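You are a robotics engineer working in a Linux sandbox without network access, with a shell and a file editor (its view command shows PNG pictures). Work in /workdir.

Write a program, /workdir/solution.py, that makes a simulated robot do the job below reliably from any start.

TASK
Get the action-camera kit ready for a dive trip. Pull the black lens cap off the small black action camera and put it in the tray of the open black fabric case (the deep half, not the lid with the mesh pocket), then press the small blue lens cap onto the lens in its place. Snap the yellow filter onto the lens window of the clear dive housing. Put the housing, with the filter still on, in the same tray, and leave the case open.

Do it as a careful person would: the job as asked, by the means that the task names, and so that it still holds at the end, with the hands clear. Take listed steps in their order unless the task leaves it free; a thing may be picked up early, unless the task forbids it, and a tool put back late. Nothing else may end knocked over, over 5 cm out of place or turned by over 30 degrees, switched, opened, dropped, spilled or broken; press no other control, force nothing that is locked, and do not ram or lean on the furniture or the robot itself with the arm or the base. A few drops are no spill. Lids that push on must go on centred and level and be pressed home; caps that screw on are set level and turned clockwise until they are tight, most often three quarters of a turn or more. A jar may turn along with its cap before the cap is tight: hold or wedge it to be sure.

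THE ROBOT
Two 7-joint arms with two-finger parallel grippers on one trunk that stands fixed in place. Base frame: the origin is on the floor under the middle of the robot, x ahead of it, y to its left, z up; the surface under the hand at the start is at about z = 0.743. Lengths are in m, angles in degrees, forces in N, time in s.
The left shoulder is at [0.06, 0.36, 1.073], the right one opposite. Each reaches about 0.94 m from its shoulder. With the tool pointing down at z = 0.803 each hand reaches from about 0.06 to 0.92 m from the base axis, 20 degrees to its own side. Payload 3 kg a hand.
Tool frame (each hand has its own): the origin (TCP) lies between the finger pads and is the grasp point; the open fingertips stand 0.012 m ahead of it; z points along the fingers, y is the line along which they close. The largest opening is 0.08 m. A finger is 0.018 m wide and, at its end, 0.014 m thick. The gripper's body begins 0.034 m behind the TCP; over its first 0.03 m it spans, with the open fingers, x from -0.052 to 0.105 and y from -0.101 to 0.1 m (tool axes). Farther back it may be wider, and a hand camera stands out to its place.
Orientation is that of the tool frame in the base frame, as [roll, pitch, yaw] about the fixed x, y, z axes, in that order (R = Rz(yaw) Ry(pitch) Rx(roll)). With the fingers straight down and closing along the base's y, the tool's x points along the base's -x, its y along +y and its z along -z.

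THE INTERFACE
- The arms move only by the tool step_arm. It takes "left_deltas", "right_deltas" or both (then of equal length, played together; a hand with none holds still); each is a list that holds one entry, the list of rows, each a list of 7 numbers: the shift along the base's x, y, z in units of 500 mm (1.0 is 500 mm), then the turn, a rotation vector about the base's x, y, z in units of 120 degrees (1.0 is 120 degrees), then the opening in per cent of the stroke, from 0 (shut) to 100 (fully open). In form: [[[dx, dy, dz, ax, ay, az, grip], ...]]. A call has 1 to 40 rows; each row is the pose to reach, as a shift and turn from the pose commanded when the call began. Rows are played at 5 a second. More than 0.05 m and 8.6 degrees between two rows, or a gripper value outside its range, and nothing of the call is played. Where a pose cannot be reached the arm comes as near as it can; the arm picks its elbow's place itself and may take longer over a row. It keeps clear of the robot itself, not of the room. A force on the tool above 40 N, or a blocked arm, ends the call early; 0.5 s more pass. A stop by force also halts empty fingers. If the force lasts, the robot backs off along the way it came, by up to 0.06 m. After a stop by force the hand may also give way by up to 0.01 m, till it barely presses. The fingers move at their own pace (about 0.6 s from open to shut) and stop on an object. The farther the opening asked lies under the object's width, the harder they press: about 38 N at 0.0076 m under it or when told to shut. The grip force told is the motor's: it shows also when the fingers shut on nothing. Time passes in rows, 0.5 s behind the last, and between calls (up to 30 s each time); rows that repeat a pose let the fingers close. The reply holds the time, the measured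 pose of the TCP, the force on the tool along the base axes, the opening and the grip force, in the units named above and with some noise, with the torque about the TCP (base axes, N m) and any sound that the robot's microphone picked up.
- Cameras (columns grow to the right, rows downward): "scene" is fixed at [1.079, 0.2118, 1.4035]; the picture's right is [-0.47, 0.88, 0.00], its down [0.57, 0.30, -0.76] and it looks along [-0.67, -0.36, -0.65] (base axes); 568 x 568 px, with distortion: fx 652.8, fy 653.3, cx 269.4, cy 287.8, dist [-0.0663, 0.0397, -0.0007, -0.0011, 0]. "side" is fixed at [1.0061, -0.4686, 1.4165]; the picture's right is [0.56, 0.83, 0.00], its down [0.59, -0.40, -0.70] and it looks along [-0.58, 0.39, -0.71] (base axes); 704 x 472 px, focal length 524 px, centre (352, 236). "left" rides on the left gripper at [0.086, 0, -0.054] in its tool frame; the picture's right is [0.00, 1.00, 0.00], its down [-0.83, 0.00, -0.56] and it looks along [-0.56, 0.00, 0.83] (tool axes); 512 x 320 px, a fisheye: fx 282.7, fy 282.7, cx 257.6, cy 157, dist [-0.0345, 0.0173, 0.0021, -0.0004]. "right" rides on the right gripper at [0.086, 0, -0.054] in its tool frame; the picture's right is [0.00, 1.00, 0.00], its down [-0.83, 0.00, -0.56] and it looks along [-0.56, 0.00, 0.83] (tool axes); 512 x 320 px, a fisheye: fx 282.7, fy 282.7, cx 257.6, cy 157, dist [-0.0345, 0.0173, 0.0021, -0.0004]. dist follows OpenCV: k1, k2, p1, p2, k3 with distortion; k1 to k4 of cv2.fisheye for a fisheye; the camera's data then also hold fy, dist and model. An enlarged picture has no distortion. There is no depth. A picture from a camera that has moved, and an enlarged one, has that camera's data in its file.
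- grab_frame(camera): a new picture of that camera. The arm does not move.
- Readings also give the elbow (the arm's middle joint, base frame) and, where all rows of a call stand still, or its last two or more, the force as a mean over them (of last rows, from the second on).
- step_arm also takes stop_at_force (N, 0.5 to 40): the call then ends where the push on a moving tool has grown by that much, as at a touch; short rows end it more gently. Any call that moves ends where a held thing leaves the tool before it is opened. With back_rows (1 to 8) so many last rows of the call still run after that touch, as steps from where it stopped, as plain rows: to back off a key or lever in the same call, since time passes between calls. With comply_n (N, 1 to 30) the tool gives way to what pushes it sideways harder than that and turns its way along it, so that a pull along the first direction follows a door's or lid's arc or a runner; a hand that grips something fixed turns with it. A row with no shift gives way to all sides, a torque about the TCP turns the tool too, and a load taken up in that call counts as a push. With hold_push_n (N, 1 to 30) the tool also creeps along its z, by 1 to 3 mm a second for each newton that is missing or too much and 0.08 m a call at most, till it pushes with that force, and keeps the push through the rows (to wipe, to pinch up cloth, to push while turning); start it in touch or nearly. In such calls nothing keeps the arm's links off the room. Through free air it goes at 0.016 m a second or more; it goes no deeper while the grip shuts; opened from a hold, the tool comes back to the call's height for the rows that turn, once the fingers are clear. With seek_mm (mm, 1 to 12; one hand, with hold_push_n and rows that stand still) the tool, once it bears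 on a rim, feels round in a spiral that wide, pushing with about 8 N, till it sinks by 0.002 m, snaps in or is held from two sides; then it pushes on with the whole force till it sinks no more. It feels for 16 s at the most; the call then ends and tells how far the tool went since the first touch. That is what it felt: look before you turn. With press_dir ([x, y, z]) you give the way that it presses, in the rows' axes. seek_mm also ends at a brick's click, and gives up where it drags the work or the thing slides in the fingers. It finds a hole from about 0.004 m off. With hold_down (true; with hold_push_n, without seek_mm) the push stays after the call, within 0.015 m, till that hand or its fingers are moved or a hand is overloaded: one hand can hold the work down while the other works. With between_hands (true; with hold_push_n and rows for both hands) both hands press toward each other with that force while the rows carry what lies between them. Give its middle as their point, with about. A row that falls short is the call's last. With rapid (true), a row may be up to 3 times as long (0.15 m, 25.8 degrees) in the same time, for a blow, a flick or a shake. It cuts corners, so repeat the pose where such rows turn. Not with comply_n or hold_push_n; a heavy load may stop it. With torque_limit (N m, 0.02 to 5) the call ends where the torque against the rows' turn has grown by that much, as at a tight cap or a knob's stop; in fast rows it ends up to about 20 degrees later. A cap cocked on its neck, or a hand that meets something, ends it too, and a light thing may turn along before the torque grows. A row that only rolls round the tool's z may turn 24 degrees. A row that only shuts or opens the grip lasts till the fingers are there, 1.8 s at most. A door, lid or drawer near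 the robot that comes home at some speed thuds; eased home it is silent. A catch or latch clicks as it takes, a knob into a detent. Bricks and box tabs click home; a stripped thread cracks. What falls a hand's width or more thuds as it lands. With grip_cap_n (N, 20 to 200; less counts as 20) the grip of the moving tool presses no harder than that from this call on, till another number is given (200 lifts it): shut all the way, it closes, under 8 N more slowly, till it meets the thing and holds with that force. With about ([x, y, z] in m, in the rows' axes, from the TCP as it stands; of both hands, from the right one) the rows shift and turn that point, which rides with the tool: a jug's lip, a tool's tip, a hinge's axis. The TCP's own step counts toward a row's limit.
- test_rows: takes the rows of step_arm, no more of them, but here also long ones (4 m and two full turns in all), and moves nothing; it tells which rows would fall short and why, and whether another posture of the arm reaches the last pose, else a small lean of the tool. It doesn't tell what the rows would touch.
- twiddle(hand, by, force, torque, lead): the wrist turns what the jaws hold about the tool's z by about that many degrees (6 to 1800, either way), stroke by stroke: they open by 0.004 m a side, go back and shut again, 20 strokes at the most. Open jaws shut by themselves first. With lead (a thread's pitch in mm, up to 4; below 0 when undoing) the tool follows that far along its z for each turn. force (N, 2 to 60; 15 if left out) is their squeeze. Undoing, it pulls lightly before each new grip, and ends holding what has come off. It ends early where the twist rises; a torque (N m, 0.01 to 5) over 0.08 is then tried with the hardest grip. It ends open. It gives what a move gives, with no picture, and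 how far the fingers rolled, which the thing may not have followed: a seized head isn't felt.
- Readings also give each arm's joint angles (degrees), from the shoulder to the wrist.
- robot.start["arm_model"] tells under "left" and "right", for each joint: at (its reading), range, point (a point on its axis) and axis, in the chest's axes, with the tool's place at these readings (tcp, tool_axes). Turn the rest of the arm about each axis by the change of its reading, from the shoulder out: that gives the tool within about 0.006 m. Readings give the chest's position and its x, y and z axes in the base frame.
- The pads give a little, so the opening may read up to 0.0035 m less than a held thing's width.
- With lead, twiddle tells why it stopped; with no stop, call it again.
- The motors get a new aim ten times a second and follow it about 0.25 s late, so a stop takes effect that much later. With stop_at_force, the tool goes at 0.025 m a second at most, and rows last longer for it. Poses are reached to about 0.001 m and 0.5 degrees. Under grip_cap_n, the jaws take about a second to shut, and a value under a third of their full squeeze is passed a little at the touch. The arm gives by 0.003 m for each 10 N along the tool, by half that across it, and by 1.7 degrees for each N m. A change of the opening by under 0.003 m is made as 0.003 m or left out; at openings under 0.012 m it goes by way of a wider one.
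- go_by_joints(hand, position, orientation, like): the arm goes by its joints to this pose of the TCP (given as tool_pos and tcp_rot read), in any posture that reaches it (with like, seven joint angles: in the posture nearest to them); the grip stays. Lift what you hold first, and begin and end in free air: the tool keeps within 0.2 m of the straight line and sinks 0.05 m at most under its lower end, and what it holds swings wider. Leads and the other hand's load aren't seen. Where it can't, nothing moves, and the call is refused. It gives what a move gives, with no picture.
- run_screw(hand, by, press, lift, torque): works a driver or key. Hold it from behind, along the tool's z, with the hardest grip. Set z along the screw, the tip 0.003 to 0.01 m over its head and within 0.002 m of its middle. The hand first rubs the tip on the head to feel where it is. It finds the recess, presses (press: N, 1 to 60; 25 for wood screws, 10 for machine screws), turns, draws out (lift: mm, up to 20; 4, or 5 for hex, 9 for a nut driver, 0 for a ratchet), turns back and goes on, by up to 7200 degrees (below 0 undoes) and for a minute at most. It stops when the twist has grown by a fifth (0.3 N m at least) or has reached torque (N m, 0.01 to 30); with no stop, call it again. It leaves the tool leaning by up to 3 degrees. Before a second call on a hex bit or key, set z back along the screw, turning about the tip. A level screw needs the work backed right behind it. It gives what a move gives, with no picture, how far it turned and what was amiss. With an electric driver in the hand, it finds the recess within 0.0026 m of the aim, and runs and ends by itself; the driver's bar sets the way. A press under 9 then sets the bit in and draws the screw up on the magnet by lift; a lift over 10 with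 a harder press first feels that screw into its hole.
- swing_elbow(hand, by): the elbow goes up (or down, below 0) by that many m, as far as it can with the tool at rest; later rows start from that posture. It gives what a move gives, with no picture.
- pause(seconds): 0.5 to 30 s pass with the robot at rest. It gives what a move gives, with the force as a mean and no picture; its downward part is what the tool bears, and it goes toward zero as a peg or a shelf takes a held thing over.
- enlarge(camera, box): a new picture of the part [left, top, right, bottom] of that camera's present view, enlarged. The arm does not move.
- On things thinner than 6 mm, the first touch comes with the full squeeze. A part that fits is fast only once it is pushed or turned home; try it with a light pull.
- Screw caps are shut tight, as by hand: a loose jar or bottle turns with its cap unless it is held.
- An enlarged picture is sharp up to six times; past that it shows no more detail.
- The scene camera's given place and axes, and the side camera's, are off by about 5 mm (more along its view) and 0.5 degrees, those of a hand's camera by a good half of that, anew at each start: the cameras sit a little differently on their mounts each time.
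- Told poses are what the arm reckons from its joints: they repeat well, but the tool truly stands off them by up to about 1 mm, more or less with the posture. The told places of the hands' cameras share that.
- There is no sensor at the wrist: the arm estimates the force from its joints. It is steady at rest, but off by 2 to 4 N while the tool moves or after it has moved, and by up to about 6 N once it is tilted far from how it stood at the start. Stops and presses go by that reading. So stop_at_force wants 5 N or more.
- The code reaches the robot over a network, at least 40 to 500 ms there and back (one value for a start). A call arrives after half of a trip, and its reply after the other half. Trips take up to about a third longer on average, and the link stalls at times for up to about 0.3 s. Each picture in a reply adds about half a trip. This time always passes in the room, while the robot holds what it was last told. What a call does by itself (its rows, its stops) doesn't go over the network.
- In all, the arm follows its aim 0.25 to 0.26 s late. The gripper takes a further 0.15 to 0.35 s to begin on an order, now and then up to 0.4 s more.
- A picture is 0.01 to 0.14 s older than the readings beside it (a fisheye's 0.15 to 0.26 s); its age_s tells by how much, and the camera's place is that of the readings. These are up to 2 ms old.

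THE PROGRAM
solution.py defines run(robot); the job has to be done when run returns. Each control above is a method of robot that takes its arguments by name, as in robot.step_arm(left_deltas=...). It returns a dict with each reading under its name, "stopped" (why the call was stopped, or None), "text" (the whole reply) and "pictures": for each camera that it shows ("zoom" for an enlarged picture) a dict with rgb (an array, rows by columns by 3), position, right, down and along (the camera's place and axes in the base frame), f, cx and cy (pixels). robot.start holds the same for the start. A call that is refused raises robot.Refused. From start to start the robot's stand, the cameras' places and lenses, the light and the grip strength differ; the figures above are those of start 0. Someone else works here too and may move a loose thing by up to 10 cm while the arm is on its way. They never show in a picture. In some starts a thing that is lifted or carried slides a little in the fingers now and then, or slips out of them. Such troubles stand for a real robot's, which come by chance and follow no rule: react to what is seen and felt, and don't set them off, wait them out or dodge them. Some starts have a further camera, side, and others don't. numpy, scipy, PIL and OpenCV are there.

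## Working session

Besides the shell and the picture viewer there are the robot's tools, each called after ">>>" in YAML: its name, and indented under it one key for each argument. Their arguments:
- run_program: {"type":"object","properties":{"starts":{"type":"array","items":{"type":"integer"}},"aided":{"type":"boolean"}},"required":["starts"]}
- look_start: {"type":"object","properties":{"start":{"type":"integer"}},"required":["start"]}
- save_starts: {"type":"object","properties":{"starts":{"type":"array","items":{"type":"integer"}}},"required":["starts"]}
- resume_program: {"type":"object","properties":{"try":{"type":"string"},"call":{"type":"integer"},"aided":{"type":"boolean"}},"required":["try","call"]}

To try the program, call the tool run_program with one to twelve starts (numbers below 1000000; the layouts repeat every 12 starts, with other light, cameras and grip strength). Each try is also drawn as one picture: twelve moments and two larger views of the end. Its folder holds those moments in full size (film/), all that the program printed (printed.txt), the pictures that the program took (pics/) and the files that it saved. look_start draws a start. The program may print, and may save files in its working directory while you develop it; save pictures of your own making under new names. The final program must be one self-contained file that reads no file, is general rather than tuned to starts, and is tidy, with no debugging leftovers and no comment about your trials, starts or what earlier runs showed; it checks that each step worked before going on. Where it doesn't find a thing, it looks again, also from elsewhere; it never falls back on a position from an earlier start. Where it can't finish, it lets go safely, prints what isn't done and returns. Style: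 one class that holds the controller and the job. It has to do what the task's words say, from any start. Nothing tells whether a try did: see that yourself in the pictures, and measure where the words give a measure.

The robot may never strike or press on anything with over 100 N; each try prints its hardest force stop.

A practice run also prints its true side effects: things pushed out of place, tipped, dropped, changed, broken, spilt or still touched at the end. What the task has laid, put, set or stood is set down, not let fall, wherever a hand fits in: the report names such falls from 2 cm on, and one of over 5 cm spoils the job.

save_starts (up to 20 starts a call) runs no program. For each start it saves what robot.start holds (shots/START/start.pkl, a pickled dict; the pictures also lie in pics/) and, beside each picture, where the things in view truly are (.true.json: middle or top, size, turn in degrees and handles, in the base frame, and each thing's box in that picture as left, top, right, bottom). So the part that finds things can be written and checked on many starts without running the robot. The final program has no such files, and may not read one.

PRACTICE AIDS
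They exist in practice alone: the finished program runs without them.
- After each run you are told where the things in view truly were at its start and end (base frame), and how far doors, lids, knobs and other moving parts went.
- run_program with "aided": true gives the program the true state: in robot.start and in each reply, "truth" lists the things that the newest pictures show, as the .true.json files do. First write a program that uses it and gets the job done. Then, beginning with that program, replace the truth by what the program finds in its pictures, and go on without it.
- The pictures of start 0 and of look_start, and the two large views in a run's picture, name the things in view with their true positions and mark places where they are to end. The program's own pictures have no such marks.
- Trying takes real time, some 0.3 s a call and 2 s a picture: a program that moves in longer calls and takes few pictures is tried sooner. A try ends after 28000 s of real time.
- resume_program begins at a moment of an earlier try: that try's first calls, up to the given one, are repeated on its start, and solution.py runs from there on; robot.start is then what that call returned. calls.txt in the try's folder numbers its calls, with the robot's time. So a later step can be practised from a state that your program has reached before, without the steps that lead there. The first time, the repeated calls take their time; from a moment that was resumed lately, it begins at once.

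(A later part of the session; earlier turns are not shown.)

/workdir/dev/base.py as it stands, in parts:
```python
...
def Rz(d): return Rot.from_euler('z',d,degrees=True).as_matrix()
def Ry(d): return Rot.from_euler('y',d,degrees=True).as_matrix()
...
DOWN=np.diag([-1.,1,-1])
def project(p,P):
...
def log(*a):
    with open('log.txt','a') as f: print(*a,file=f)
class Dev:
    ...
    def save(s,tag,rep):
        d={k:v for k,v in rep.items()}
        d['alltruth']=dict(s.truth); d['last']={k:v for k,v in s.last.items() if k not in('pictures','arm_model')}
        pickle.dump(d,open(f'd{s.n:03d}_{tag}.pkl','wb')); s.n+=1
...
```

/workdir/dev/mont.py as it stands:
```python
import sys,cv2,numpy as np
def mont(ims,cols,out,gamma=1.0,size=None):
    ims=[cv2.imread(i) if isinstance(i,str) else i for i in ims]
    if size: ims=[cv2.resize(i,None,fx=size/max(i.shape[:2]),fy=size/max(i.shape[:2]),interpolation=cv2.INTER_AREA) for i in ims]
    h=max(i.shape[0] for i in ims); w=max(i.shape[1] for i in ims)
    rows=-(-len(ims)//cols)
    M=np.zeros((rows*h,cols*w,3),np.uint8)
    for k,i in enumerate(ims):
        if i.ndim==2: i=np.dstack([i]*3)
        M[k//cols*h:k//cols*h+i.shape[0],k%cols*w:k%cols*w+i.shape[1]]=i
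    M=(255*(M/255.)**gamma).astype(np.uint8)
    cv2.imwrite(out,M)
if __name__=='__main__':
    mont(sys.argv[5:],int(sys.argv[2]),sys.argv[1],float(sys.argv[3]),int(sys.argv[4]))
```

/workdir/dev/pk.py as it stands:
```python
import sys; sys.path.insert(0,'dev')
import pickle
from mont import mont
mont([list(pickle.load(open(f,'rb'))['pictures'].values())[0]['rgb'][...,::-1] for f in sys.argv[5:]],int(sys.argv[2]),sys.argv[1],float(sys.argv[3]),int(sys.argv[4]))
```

View /workdir/dev/out/a.png

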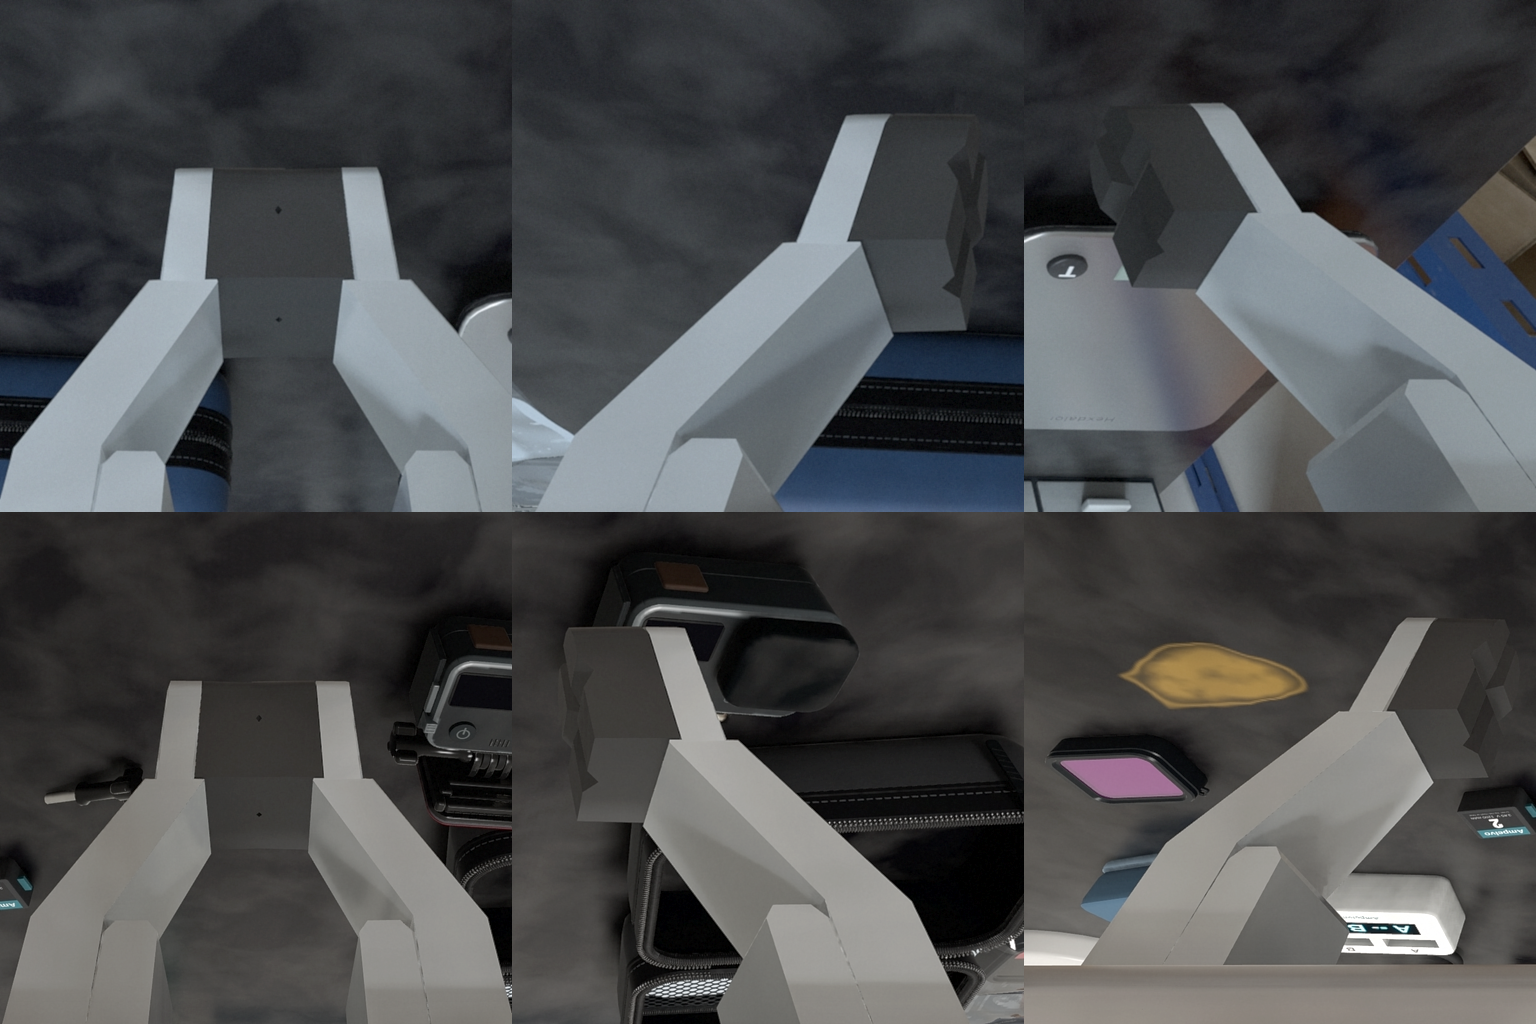

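View /workdir/dev/out/b.png

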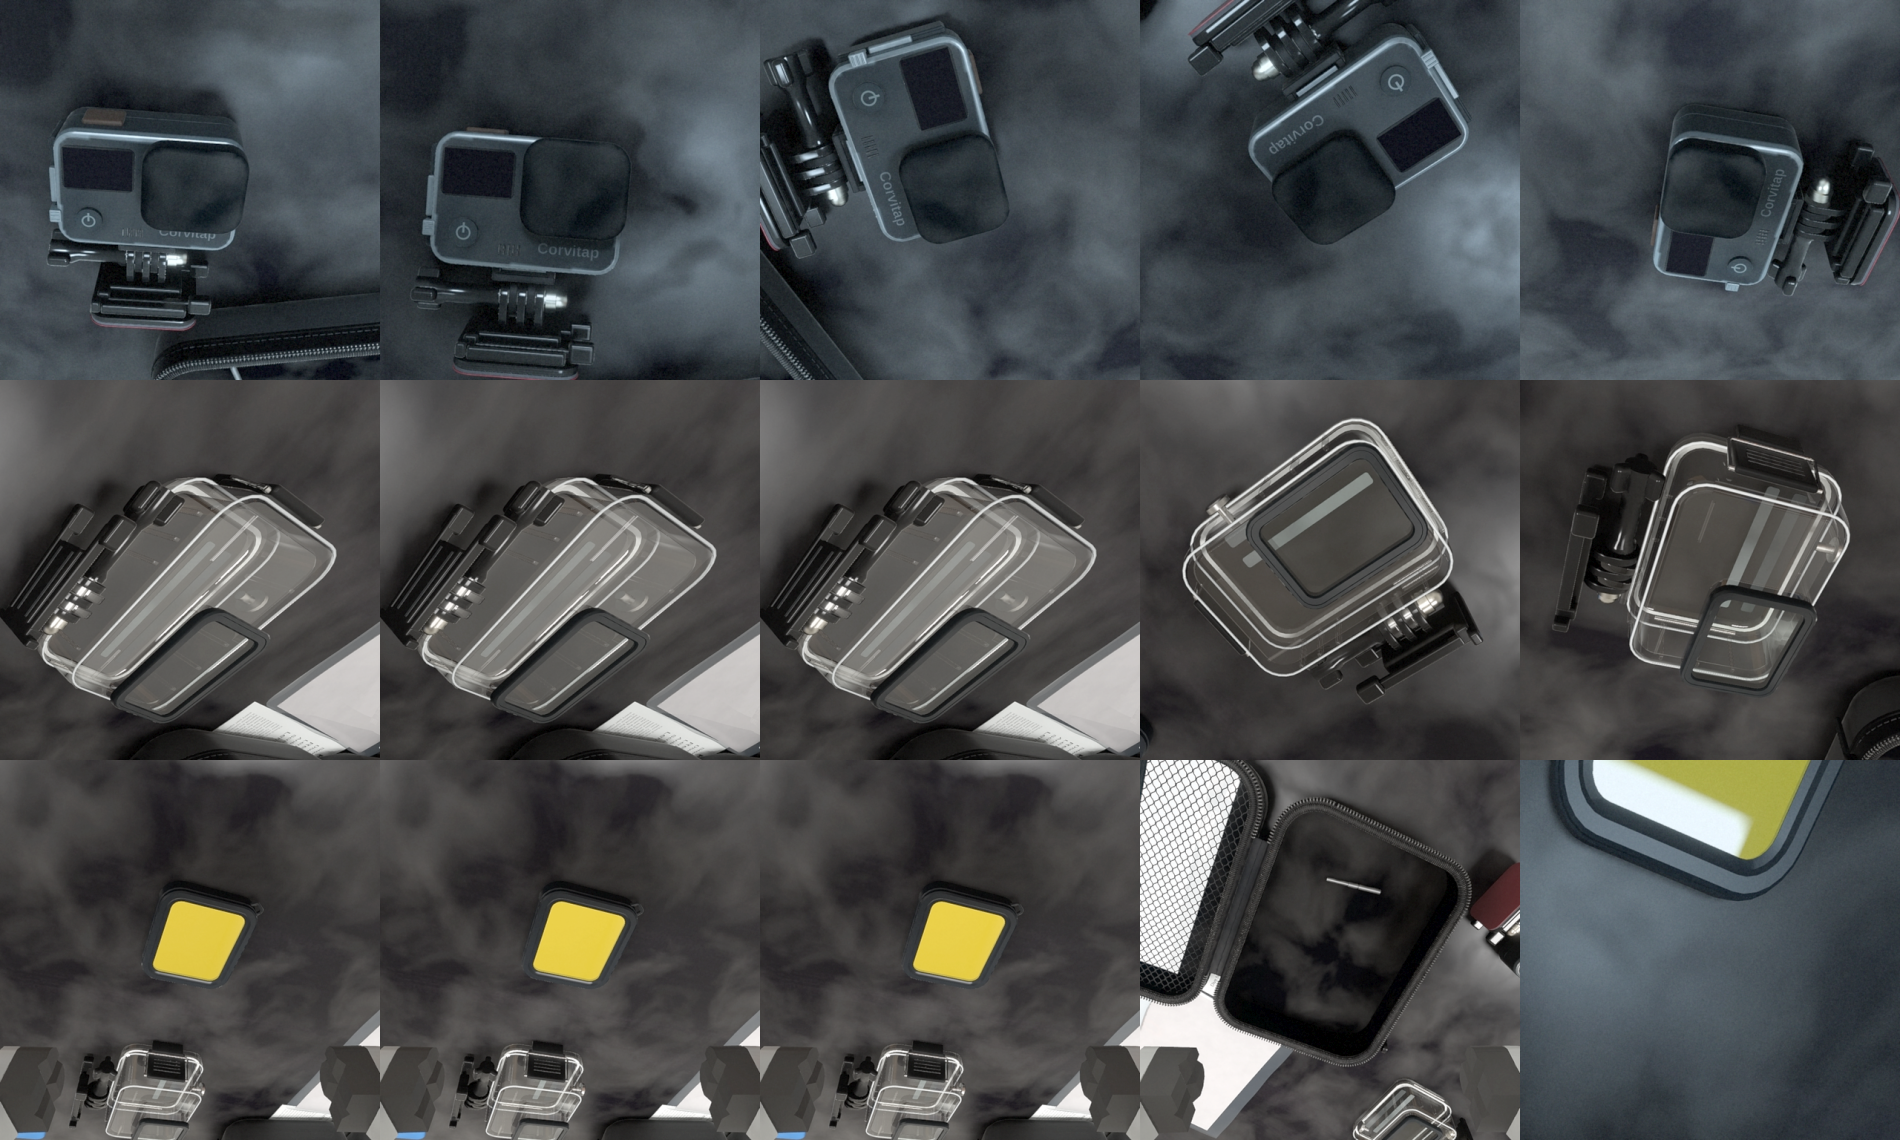

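```bash
cd /workdir; grep -h "|" runs/007_start*/log.txt | cut -c60-200 | sed 's/row [0-9]*//g; s/short by.*//' | sort | uniq -c
cat > dev/tri.py <<'E'
import sys; sys.path.insert(0,'dev')
from base import *; import glob
from scipy.optimize import least_squares
fs=[glob.glob(f'runs/007_start1/d00{i}*.pkl')[0] for i in (0,1,4)]
D=[pickle.load(open(f,'rb')) for f in fs]
obs=[(0,-1,[(176,169),(212,169),(205,279),(162,279),(148,280),(217,280),(222,358),(17,443)]),(0,1,[(377,168),(343,168),(354,279),(399,279),(412,280),(343,280),(334,362)]),
(1,-1,[(335,116),(378,115),(334,241),(286,241),(271,242),(348,242),(380,335),(61,437)]),(2,1,[(200,103),(167,103),(233,210),(274,210),(290,212),(225,213),(173,290)])]
for d in D:
    p=d['pictures']['zoom']; l=d['last']; R=Rot.from_euler('xyz',l['left_tcp_rot'],degrees=True).as_matrix()
    print(R.T@(p['position']-l['left_tool_pos']),R.T@p['along'],R.T@p['right'],l['left_grip_width'],[k for k in d if k not in('last','alltruth')])
print(D[0]['text'])
A0=np.array([[0,1,0],[-.8267,0,-.5626],[-.5626,0,.8267]])
def res(x):
    V=x[3:].reshape(-1,3); out=[]
    for i,sg,uv in obs:
        p=D[i]['pictures']['zoom']; w=D[i]['last']['left_grip_width']*500
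        P=V[:len(uv)]*[1,sg,1]+[0,sg*w,0]
        q=Rot.from_rotvec([x[1],0,x[2]],degrees=True).inv().apply(P-[86,x[0],-54])@A0.T
        out+=list((np.c_[p['cx']+p['f']*q[:,0]/q[:,2],p['cy']+p['f']*q[:,1]/q[:,2]]-uv).ravel())
    return out
r=least_squares(res,np.r_[0,0,0,np.tile([9,12,0],8)]); print(r.x[:3],np.round(r.x[3:].reshape(-1,3),2),np.std(r.fun))
E
python3 dev/tri.py
cat > dev/ortho.py <<'E'
import sys; sys.path.insert(0,'dev')
from base import *; import glob; from mont import mont
def ortho(p,O,R,half,px=640):
    g=np.linspace(-half,half,px); X,Y=np.meshgrid(g,g,indexing='ij')
    u=project(p,O+(np.stack([X,Y,0*X],-1)/1e3)@R.T).astype(np.float32)
    im=cv2.remap(p['rgb'][...,::-1],u[...,0],u[...,1],cv2.INTER_CUBIC); im=(255*(im/255.)**.6).astype(np.uint8)
    st=10 if half<70 else 20
    for a in range(-200,201,st):
        k=int(round((a+half)/(2*half)*(px-1)))
        cv2.putText(im,str(a),(k-8,10),0,.35,(0,255,255)); cv2.putText(im,str(a),(0,k+4),0,.35,(0,255,255))
        for b in range(-200,201,st):
            cv2.circle(im,(k,int(round((b+half)/(2*half)*(px-1)))),1,(0,0,255) if a*b==0 else (0,255,0),-1)
    return im
if __name__=='__main__':
    L=lambda f:pickle.load(open(glob.glob(f)[0],'rb'))['pictures']['zoom']
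    mont([ortho(L('runs/002_start0/d010*'),np.array([.614,-.221,.7715]),Rz(-5)@Ry(-4),60),ortho(L('runs/002_start0/d014*'),np.array([.598,-.021,.775]),Rz(-2),60),ortho(L('runs/007_start0/d032*'),np.array([.746,-.141,.779]),Rz(8),100)],3,'dev/out/a.png')
E
python3 dev/ortho.py
```

```text
     48  can:  (: joint 7 at its end (1 is at the shoulder); 
[ 0.0845034   0.00025234 -0.05574757] [-5.63260653e-01 -6.14410635e-04  8.26284333e-01] [-4.53794927e-04  1.00000232e+00  5.00792784e-04] 0.0 ['stopped', 'text', '2.38 times; it has an f, cx and cy of its own', 'truth', 'pictures']
[ 0.0845034   0.00025234 -0.05574757] [-5.63260653e-01 -6.14410635e-04  8.26284333e-01] [-4.53969459e-04  1.00000232e+00  4.00792936e-04] 0.04 ['stopped', 'text', '2.73 times; it has an f, cx and cy of its own', 'truth', 'pictures']
[ 0.0844034   0.00025252 -0.0557474 ] [-5.63260653e-01 -6.14410635e-04  8.26284333e-01] [-3.53969764e-04  1.00000214e+00  4.00618404e-04] 0.0799 ['stopped', 'text', '2.32 times; it has an f, cx and cy of its own', 'truth', 'pictures']
2.38 times; it has an f, cx and cy of its own
[-3.11694338 -0.54352116 -0.53357828] [[ 17.75  12.7    2.24]
 [ 17.88   8.18   2.18]
 [ 18.32   8.09 -12.88]
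 [ 18.14  12.76 -12.76]
 [ 18.52  14.07 -13.13]
 [ 18.7    6.75 -13.27]
 [  1.91   6.69 -13.35]
 [ 21.27  22.68 -29.53]] 1.0747780791051071
```

View /workdir/dev/out/a.png

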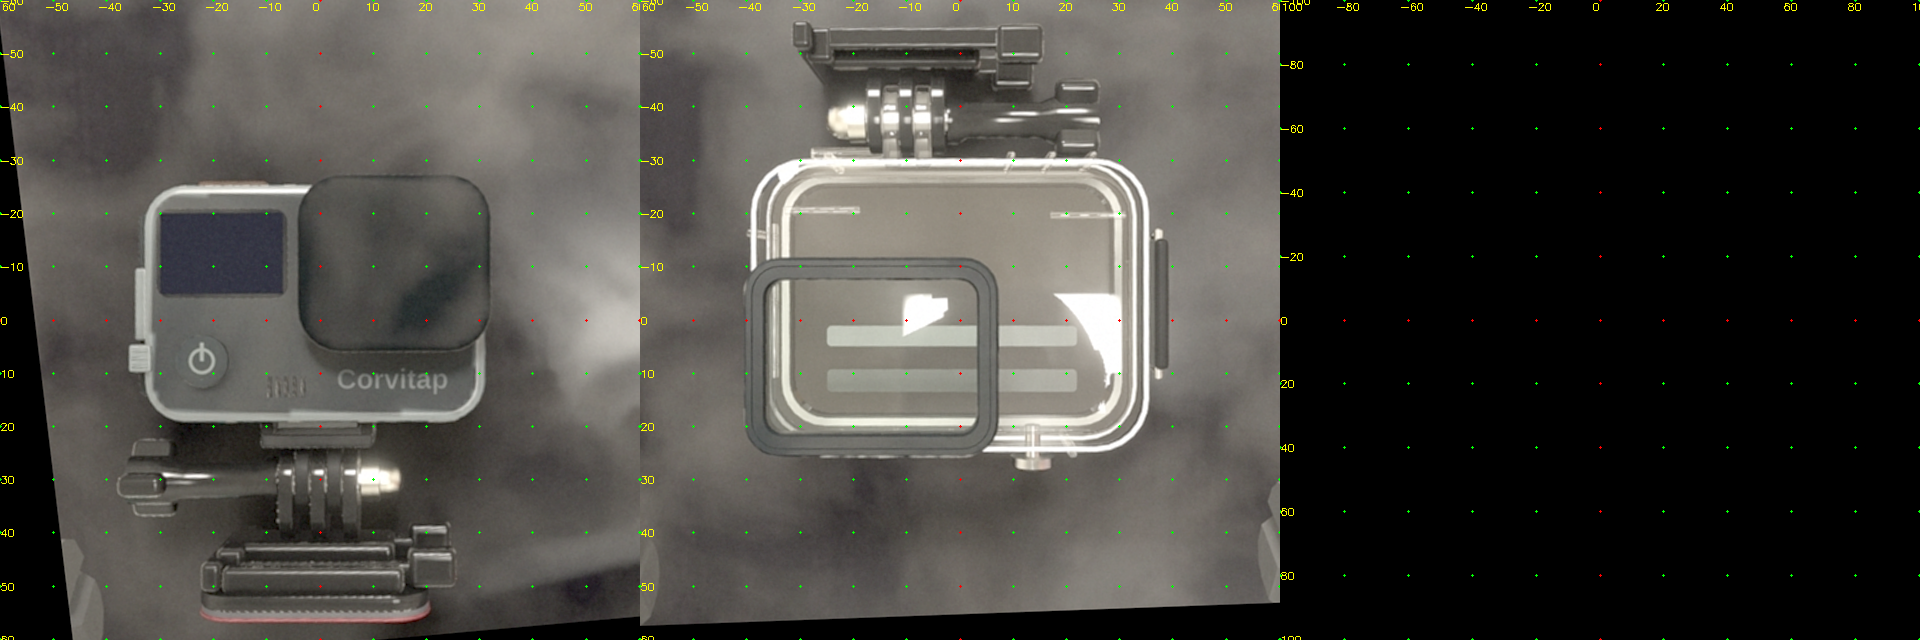

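```bash
cd /workdir; python3 - <<'E'
import pickle,glob,numpy as np
from scipy.spatial.transform import Rotation as Rot
for s in (0,1):
  for f in sorted(glob.glob(f'runs/007_start{s}/d00[0-4]*.pkl')):
    d=pickle.load(open(f,'rb')); p=d['pictures']['zoom']; print(s,p['f'],p['cx'],p['cy'],p['rgb'].shape,p['age_s'],d['text'][:10])
for s in range(8):
    st=pickle.load(open(f'shots/{s}/start.pkl','rb'))
    for h in ('left','right'):
        p=st['pictures'][h]; R=Rot.from_euler('xyz',st[h+'_tcp_rot'],degrees=True).as_matrix()
        print(s,h,p['f'],p['fy'],p['cx'],p['cy'],p['dist'],p['rgb'].shape,np.round(R.T@(p['position']-st[h+'_tool_pos'])*1e3,1),np.round(R.T@p['along'],3),np.round(R.T@p['right'],3))
E
python3 dev/pk.py dev/out/a.png 5 0.8 380 runs/007_start0/d00[0-4]*.pkl runs/007_start0/d02[5-9]*.pkl runs/007_start0/d03[0-3]*.pkl; grep -c "joint 7" runs/007_start*/log.txt
```

```text
0 673.3 260.6 -28.0 (512, 512, 3) 0.204 2.38 times
0 771.2 616.1 -110.6 (512, 512, 3) 0.213 2.73 times
0 781.7 -96.8 -113.4 (512, 512, 3) 0.206 2.77 times
0 643.7 733.9 -83.2 (512, 512, 3) 0.195 2.28 times
0 656.1 -218.0 -86.6 (512, 512, 3) 0.208 2.32 times
1 673.3 260.6 -28.0 (512, 512, 3) 0.19 2.38 times
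1 771.2 616.1 -110.6 (512, 512, 3) 0.218 2.73 times
1 781.7 -96.8 -113.4 (512, 512, 3) 0.215 2.77 times
1 643.7 733.9 -83.2 (512, 512, 3) 0.2 2.28 times
1 656.1 -218.0 -86.6 (512, 512, 3) 0.198 2.32 times
0 left 282.7 282.7 257.6 157.0 [-0.0345  0.0173  0.0021 -0.0004] (320, 512, 3) [ 84.5   0.2 -55.8] [-0.563 -0.001  0.826] [-0.     1.     0.001]
0 right 282.7 282.7 257.6 157.0 [-0.0345  0.0173  0.0021 -0.0004] (320, 512, 3) [ 86.3   0.9 -54.2] [-0.563  0.     0.826] [0. 1. 0.]
1 left 282.7 282.7 257.6 157.0 [-0.0345  0.0173  0.0021 -0.0004] (320, 512, 3) [ 84.5   0.4 -55.7] [-0.563 -0.001  0.826] [-0.     1.     0.001]
1 right 282.7 282.7 257.6 157.0 [-0.0345  0.0173  0.0021 -0.0004] (320, 512, 3) [ 86.4   0.3 -54.5] [-0.563 -0.001  0.827] [-0.     1.     0.001]
2 left 282.7 282.7 257.6 157.0 [-0.0345  0.0173  0.0021 -0.0004] (320, 512, 3) [ 84.4   0.4 -55.6] [-0.563 -0.     0.826] [0.001 1.    0.001]
2 right 282.7 282.7 257.6 157.0 [-0.0345  0.0173  0.0021 -0.0004] (320, 512, 3) [ 86.3   0.7 -54.5] [-0.563  0.     0.827] [0.001 1.    0.   ]
3 left 282.7 282.7 257.6 157.0 [-0.0345  0.0173  0.0021 -0.0004] (320, 512, 3) [ 84.6   0.5 -55.7] [-0.563 -0.002  0.826] [-0.001  1.     0.002]
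3 right 282.7 282.7 257.6 157.0 [-0.0345  0.0173  0.0021 -0.0004] (320, 512, 3) [ 86.5   0.8 -54.2] [-0.563 -0.001  0.827] [-0.     1.     0.002]
4 left 282.7 282.7 257.6 157.0 [-0.0345  0.0173  0.0021 -0.0004] (320, 512, 3) [ 84.4   0.6 -55.8] [-0.563  0.001  0.827] [0.001 1.    0.   ]
4 right 282.7 282.7 257.6 157.0 [-0.0345  0.0173  0.0021 -0.0004] (320, 512, 3) [ 86.7   0.8 -54.4] [-0.562 -0.     0.827] [0. 1. 0.]
5 left 282.7 282.7 257.6 157.0 [-0.0345  0.0173  0.0021 -0.0004] (320, 512, 3) [ 84.4   0.3 -55.9] [-0.563  0.001  0.826] [ 0.     1.    -0.001]
5 right 282.7 282.7 257.6 157.0 [-0.0345  0.0173  0.0021 -0.0004] (320, 512, 3) [ 86.5   0.8 -54.4] [-0.564  0.001  0.826] [-0.     1.    -0.002]
6 left 282.7 282.7 257.6 157.0 [-0.0345  0.0173  0.0021 -0.0004] (320, 512, 3) [ 84.5   0.5 -56. ] [-0.564 -0.     0.826] [-0.001  1.    -0.001]
6 right 282.7 282.7 257.6 157.0 [-0.0345  0.0173  0.0021 -0.0004] (320, 512, 3) [ 86.7   0.9 -54.2] [-0.563 -0.001  0.826] [-0.001  1.     0.   ]
7 left 282.7 282.7 257.6 157.0 [-0.0345  0.0173  0.0021 -0.0004] (320, 512, 3) [ 84.3   0.1 -55.4] [-0.562  0.001  0.827] [-0.001  1.    -0.002]
7 right 282.7 282.7 257.6 157.0 [-0.0345  0.0173  0.0021 -0.0004] (320, 512, 3) [ 86.6   0.5 -54.2] [-0.562  0.001  0.827] [-0.001  1.    -0.002]
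runs/007_start0/log.txt:16
runs/007_start1/log.txt:16
runs/007_start3/log.txt:16
```

View /workdir/dev/out/a.png

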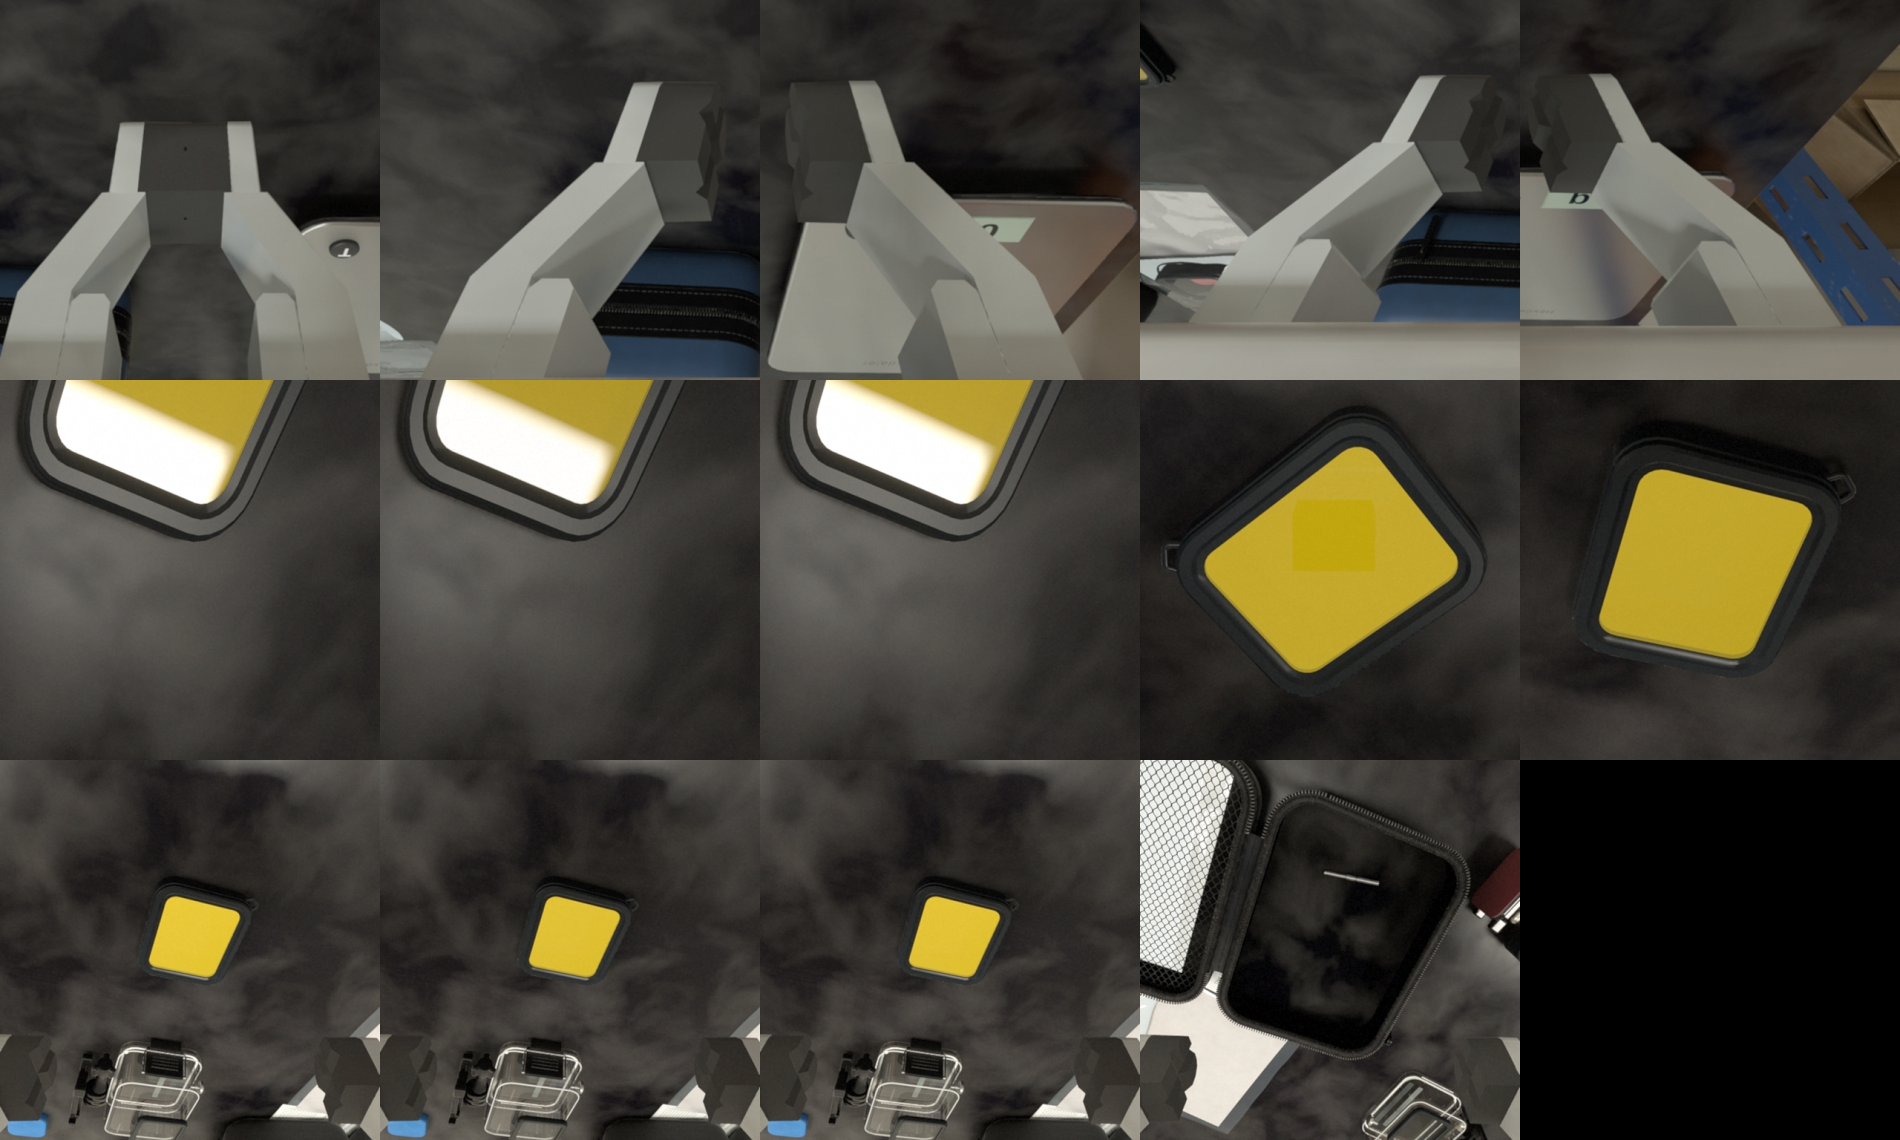

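```bash
cd /workdir
cat > dev/fing.py <<'E'
import sys; sys.path.insert(0,'dev')
from base import *; import glob; from mont import mont
from scipy.optimize import least_squares
from scipy.ndimage import map_coordinates, gaussian_filter1d
A0=np.array([[0,1,0],[-.8264,0,-.5631],[-.5631,0,.8264]])
V0=np.array([[9,14.4,10],[9,9.4,10],[9,9.4,-6],[9,14.4,-6],[9,16,-6],[9,8,-6],[-9,8,-6],[12,25.5,-25],[12,25.5,-32]],float)
# segments: a,b  (bright side on the right of a->b for the y<0 finger)
SEG=[(0,1),(1,2),(3,0),(5,6),(7,4),(2,5),(4,3),(8,7)]
def proj(p,he,P):
    q=Rot.from_rotvec(he[3:6],degrees=True).inv().apply((P-[85.5,0,-55])@A0.T-he[:3])
    return np.c_[p['cx']+p['f']*(1+he[6]/100)*q[:,0]/q[:,2],p['cy']+p['f']*(1+he[6]/100)*q[:,1]/q[:,2]]
def load(runs):
    inst=[]
    for r in runs:
        for h in ('left','right'):
            vs=[]
            for f in sorted(glob.glob(f'{r}/d*_{h}_finger.pkl')):
                d=pickle.load(open(f,'rb')); p=d['pictures']['zoom']; p['w']=d['last'][h+'_grip_width']*500
                p['g']=cv2.GaussianBlur(p['rgb'].astype(np.float32).mean(2),(0,0),.8); vs.append(p)
            inst.append(vs)
    return inst
def verts(V,p,sg,he): 
    w=p['w'] if p['w']>1 else he[7]
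    return V*[1,sg,1]+[0,sg*w,0]
def measure(V,vs,he,R):
    M=[]
    for i,p in enumerate(vs):
        for sg in (-1,1):
            U=proj(p,he,verts(V,p,sg,he))
            for a,b in SEG:
                L=np.linalg.norm(U[b]-U[a]); t=(U[b]-U[a])/L; n=np.array([-t[1],t[0]])*-sg
                s=np.arange(3,L-3,3.); c=U[a]+s[:,None]*t
                c=c[((c>R+2)&(c<510-R)).all(1)]
                if not len(c): continue
                o=np.arange(-R-1,R+1.1,.5); Q=c[:,None]+o[None,:,None]*n
                g=gaussian_filter1d(map_coordinates(p['g'],[Q[...,1],Q[...,0]],order=1),1.5,order=1,axis=1)
                k=np.argmax(g[:,2:-2],1)+2; r=np.arange(len(c)); y0,y1,y2=g[r,k-1],g[r,k],g[r,k+1]
                ok=(y1>2)&(y1>=y0)&(y1>=y2); off=o[k]+.25*(y0-y2)/(y0-2*y1+y2-1e-9)
                M.append((i,sg,a,b,(c+off[:,None]*n)[ok]))
    return M
def resid(V,vs,he,M):
    out=[]; U={(i,sg):proj(p,he,verts(V,p,sg,he)) for i,p in enumerate(vs) for sg in (-1,1)}
    for i,sg,a,b,c in M:
        u=U[i,sg]; t=u[b]-u[a]; t/=np.linalg.norm(t); out.append((c-u[a])@[-t[1],t[0]])
    return np.concatenate(out)
if __name__=='__main__':
    inst=load(sys.argv[1:]); HE=np.zeros((len(inst),8)); HE[:,7]=-1; V=V0.copy()
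    for R in (45,30,20,12,8,5):
        for k,vs in enumerate(inst):
            M=measure(V,vs,HE[k],R)
            HE[k]=least_squares(lambda h:np.r_[resid(V,vs,h,M),h[3:7]*30,(h[7]+1)*10],HE[k],loss='soft_l1',f_scale=R/6).x
    for R in (10,6,4,3):
        Ms=[measure(V,vs,HE[k],R) for k,vs in enumerate(inst)]
        def f(x):
            V=x[:27].reshape(-1,3); H=x[27:].reshape(-1,8)
            return np.concatenate([resid(V,vs,H[k],Ms[k]) for k,vs in enumerate(inst)]+[(V-V0).ravel()*.3,H[:,3:7].ravel()*1])
        r=least_squares(f,np.r_[V.ravel(),HE.ravel()],loss='soft_l1',f_scale=.5,max_nfev=20); V=r.x[:27].reshape(-1,3); HE=r.x[27:].reshape(-1,8)
    np.set_printoptions(suppress=True,precision=2); print(V,'\n',HE,np.median(abs(r.fun)))
    pickle.dump((V,HE),open('dev/fing.pkl','wb'))
E
time python3 dev/fing.py runs/007_start*
```

```text
[[  9.16  14.21   9.45]
 [  9.21   9.37   9.52]
 [  9.38   9.31  -6.  ]
 [  9.23  14.3   -5.91]
 [  9.36  15.52  -6.04]
 [  9.62   7.94  -6.17]
 [ -9.     7.92  -6.25]
 [ 10.88  25.11 -22.72]
 [ 10.78  25.18 -31.99]] 
 [[ 1.72 -1.94 -3.91 -0.06 -0.03  0.15 -0.14 -1.05]
 [ 2.82  1.13 -1.11 -0.01 -0.39 -0.3  -0.14 -1.05]
 [-1.93  1.06  9.33 -0.2  -0.07  0.12 -0.5  -1.02]
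 [-0.11 -0.69  4.97 -0.05 -0.36  0.39 -0.12 -1.02]
 [ 1.08 -1.28 -0.86  0.28  0.16  0.27 -0.19 -1.03]
 [ 0.47 -2.03 -1.98 -0.01 -0.07  0.15 -0.21 -1.06]] 0.15508252017323348
real	0m10.777s
user	0m16.820s
sys	0m0.092s
```

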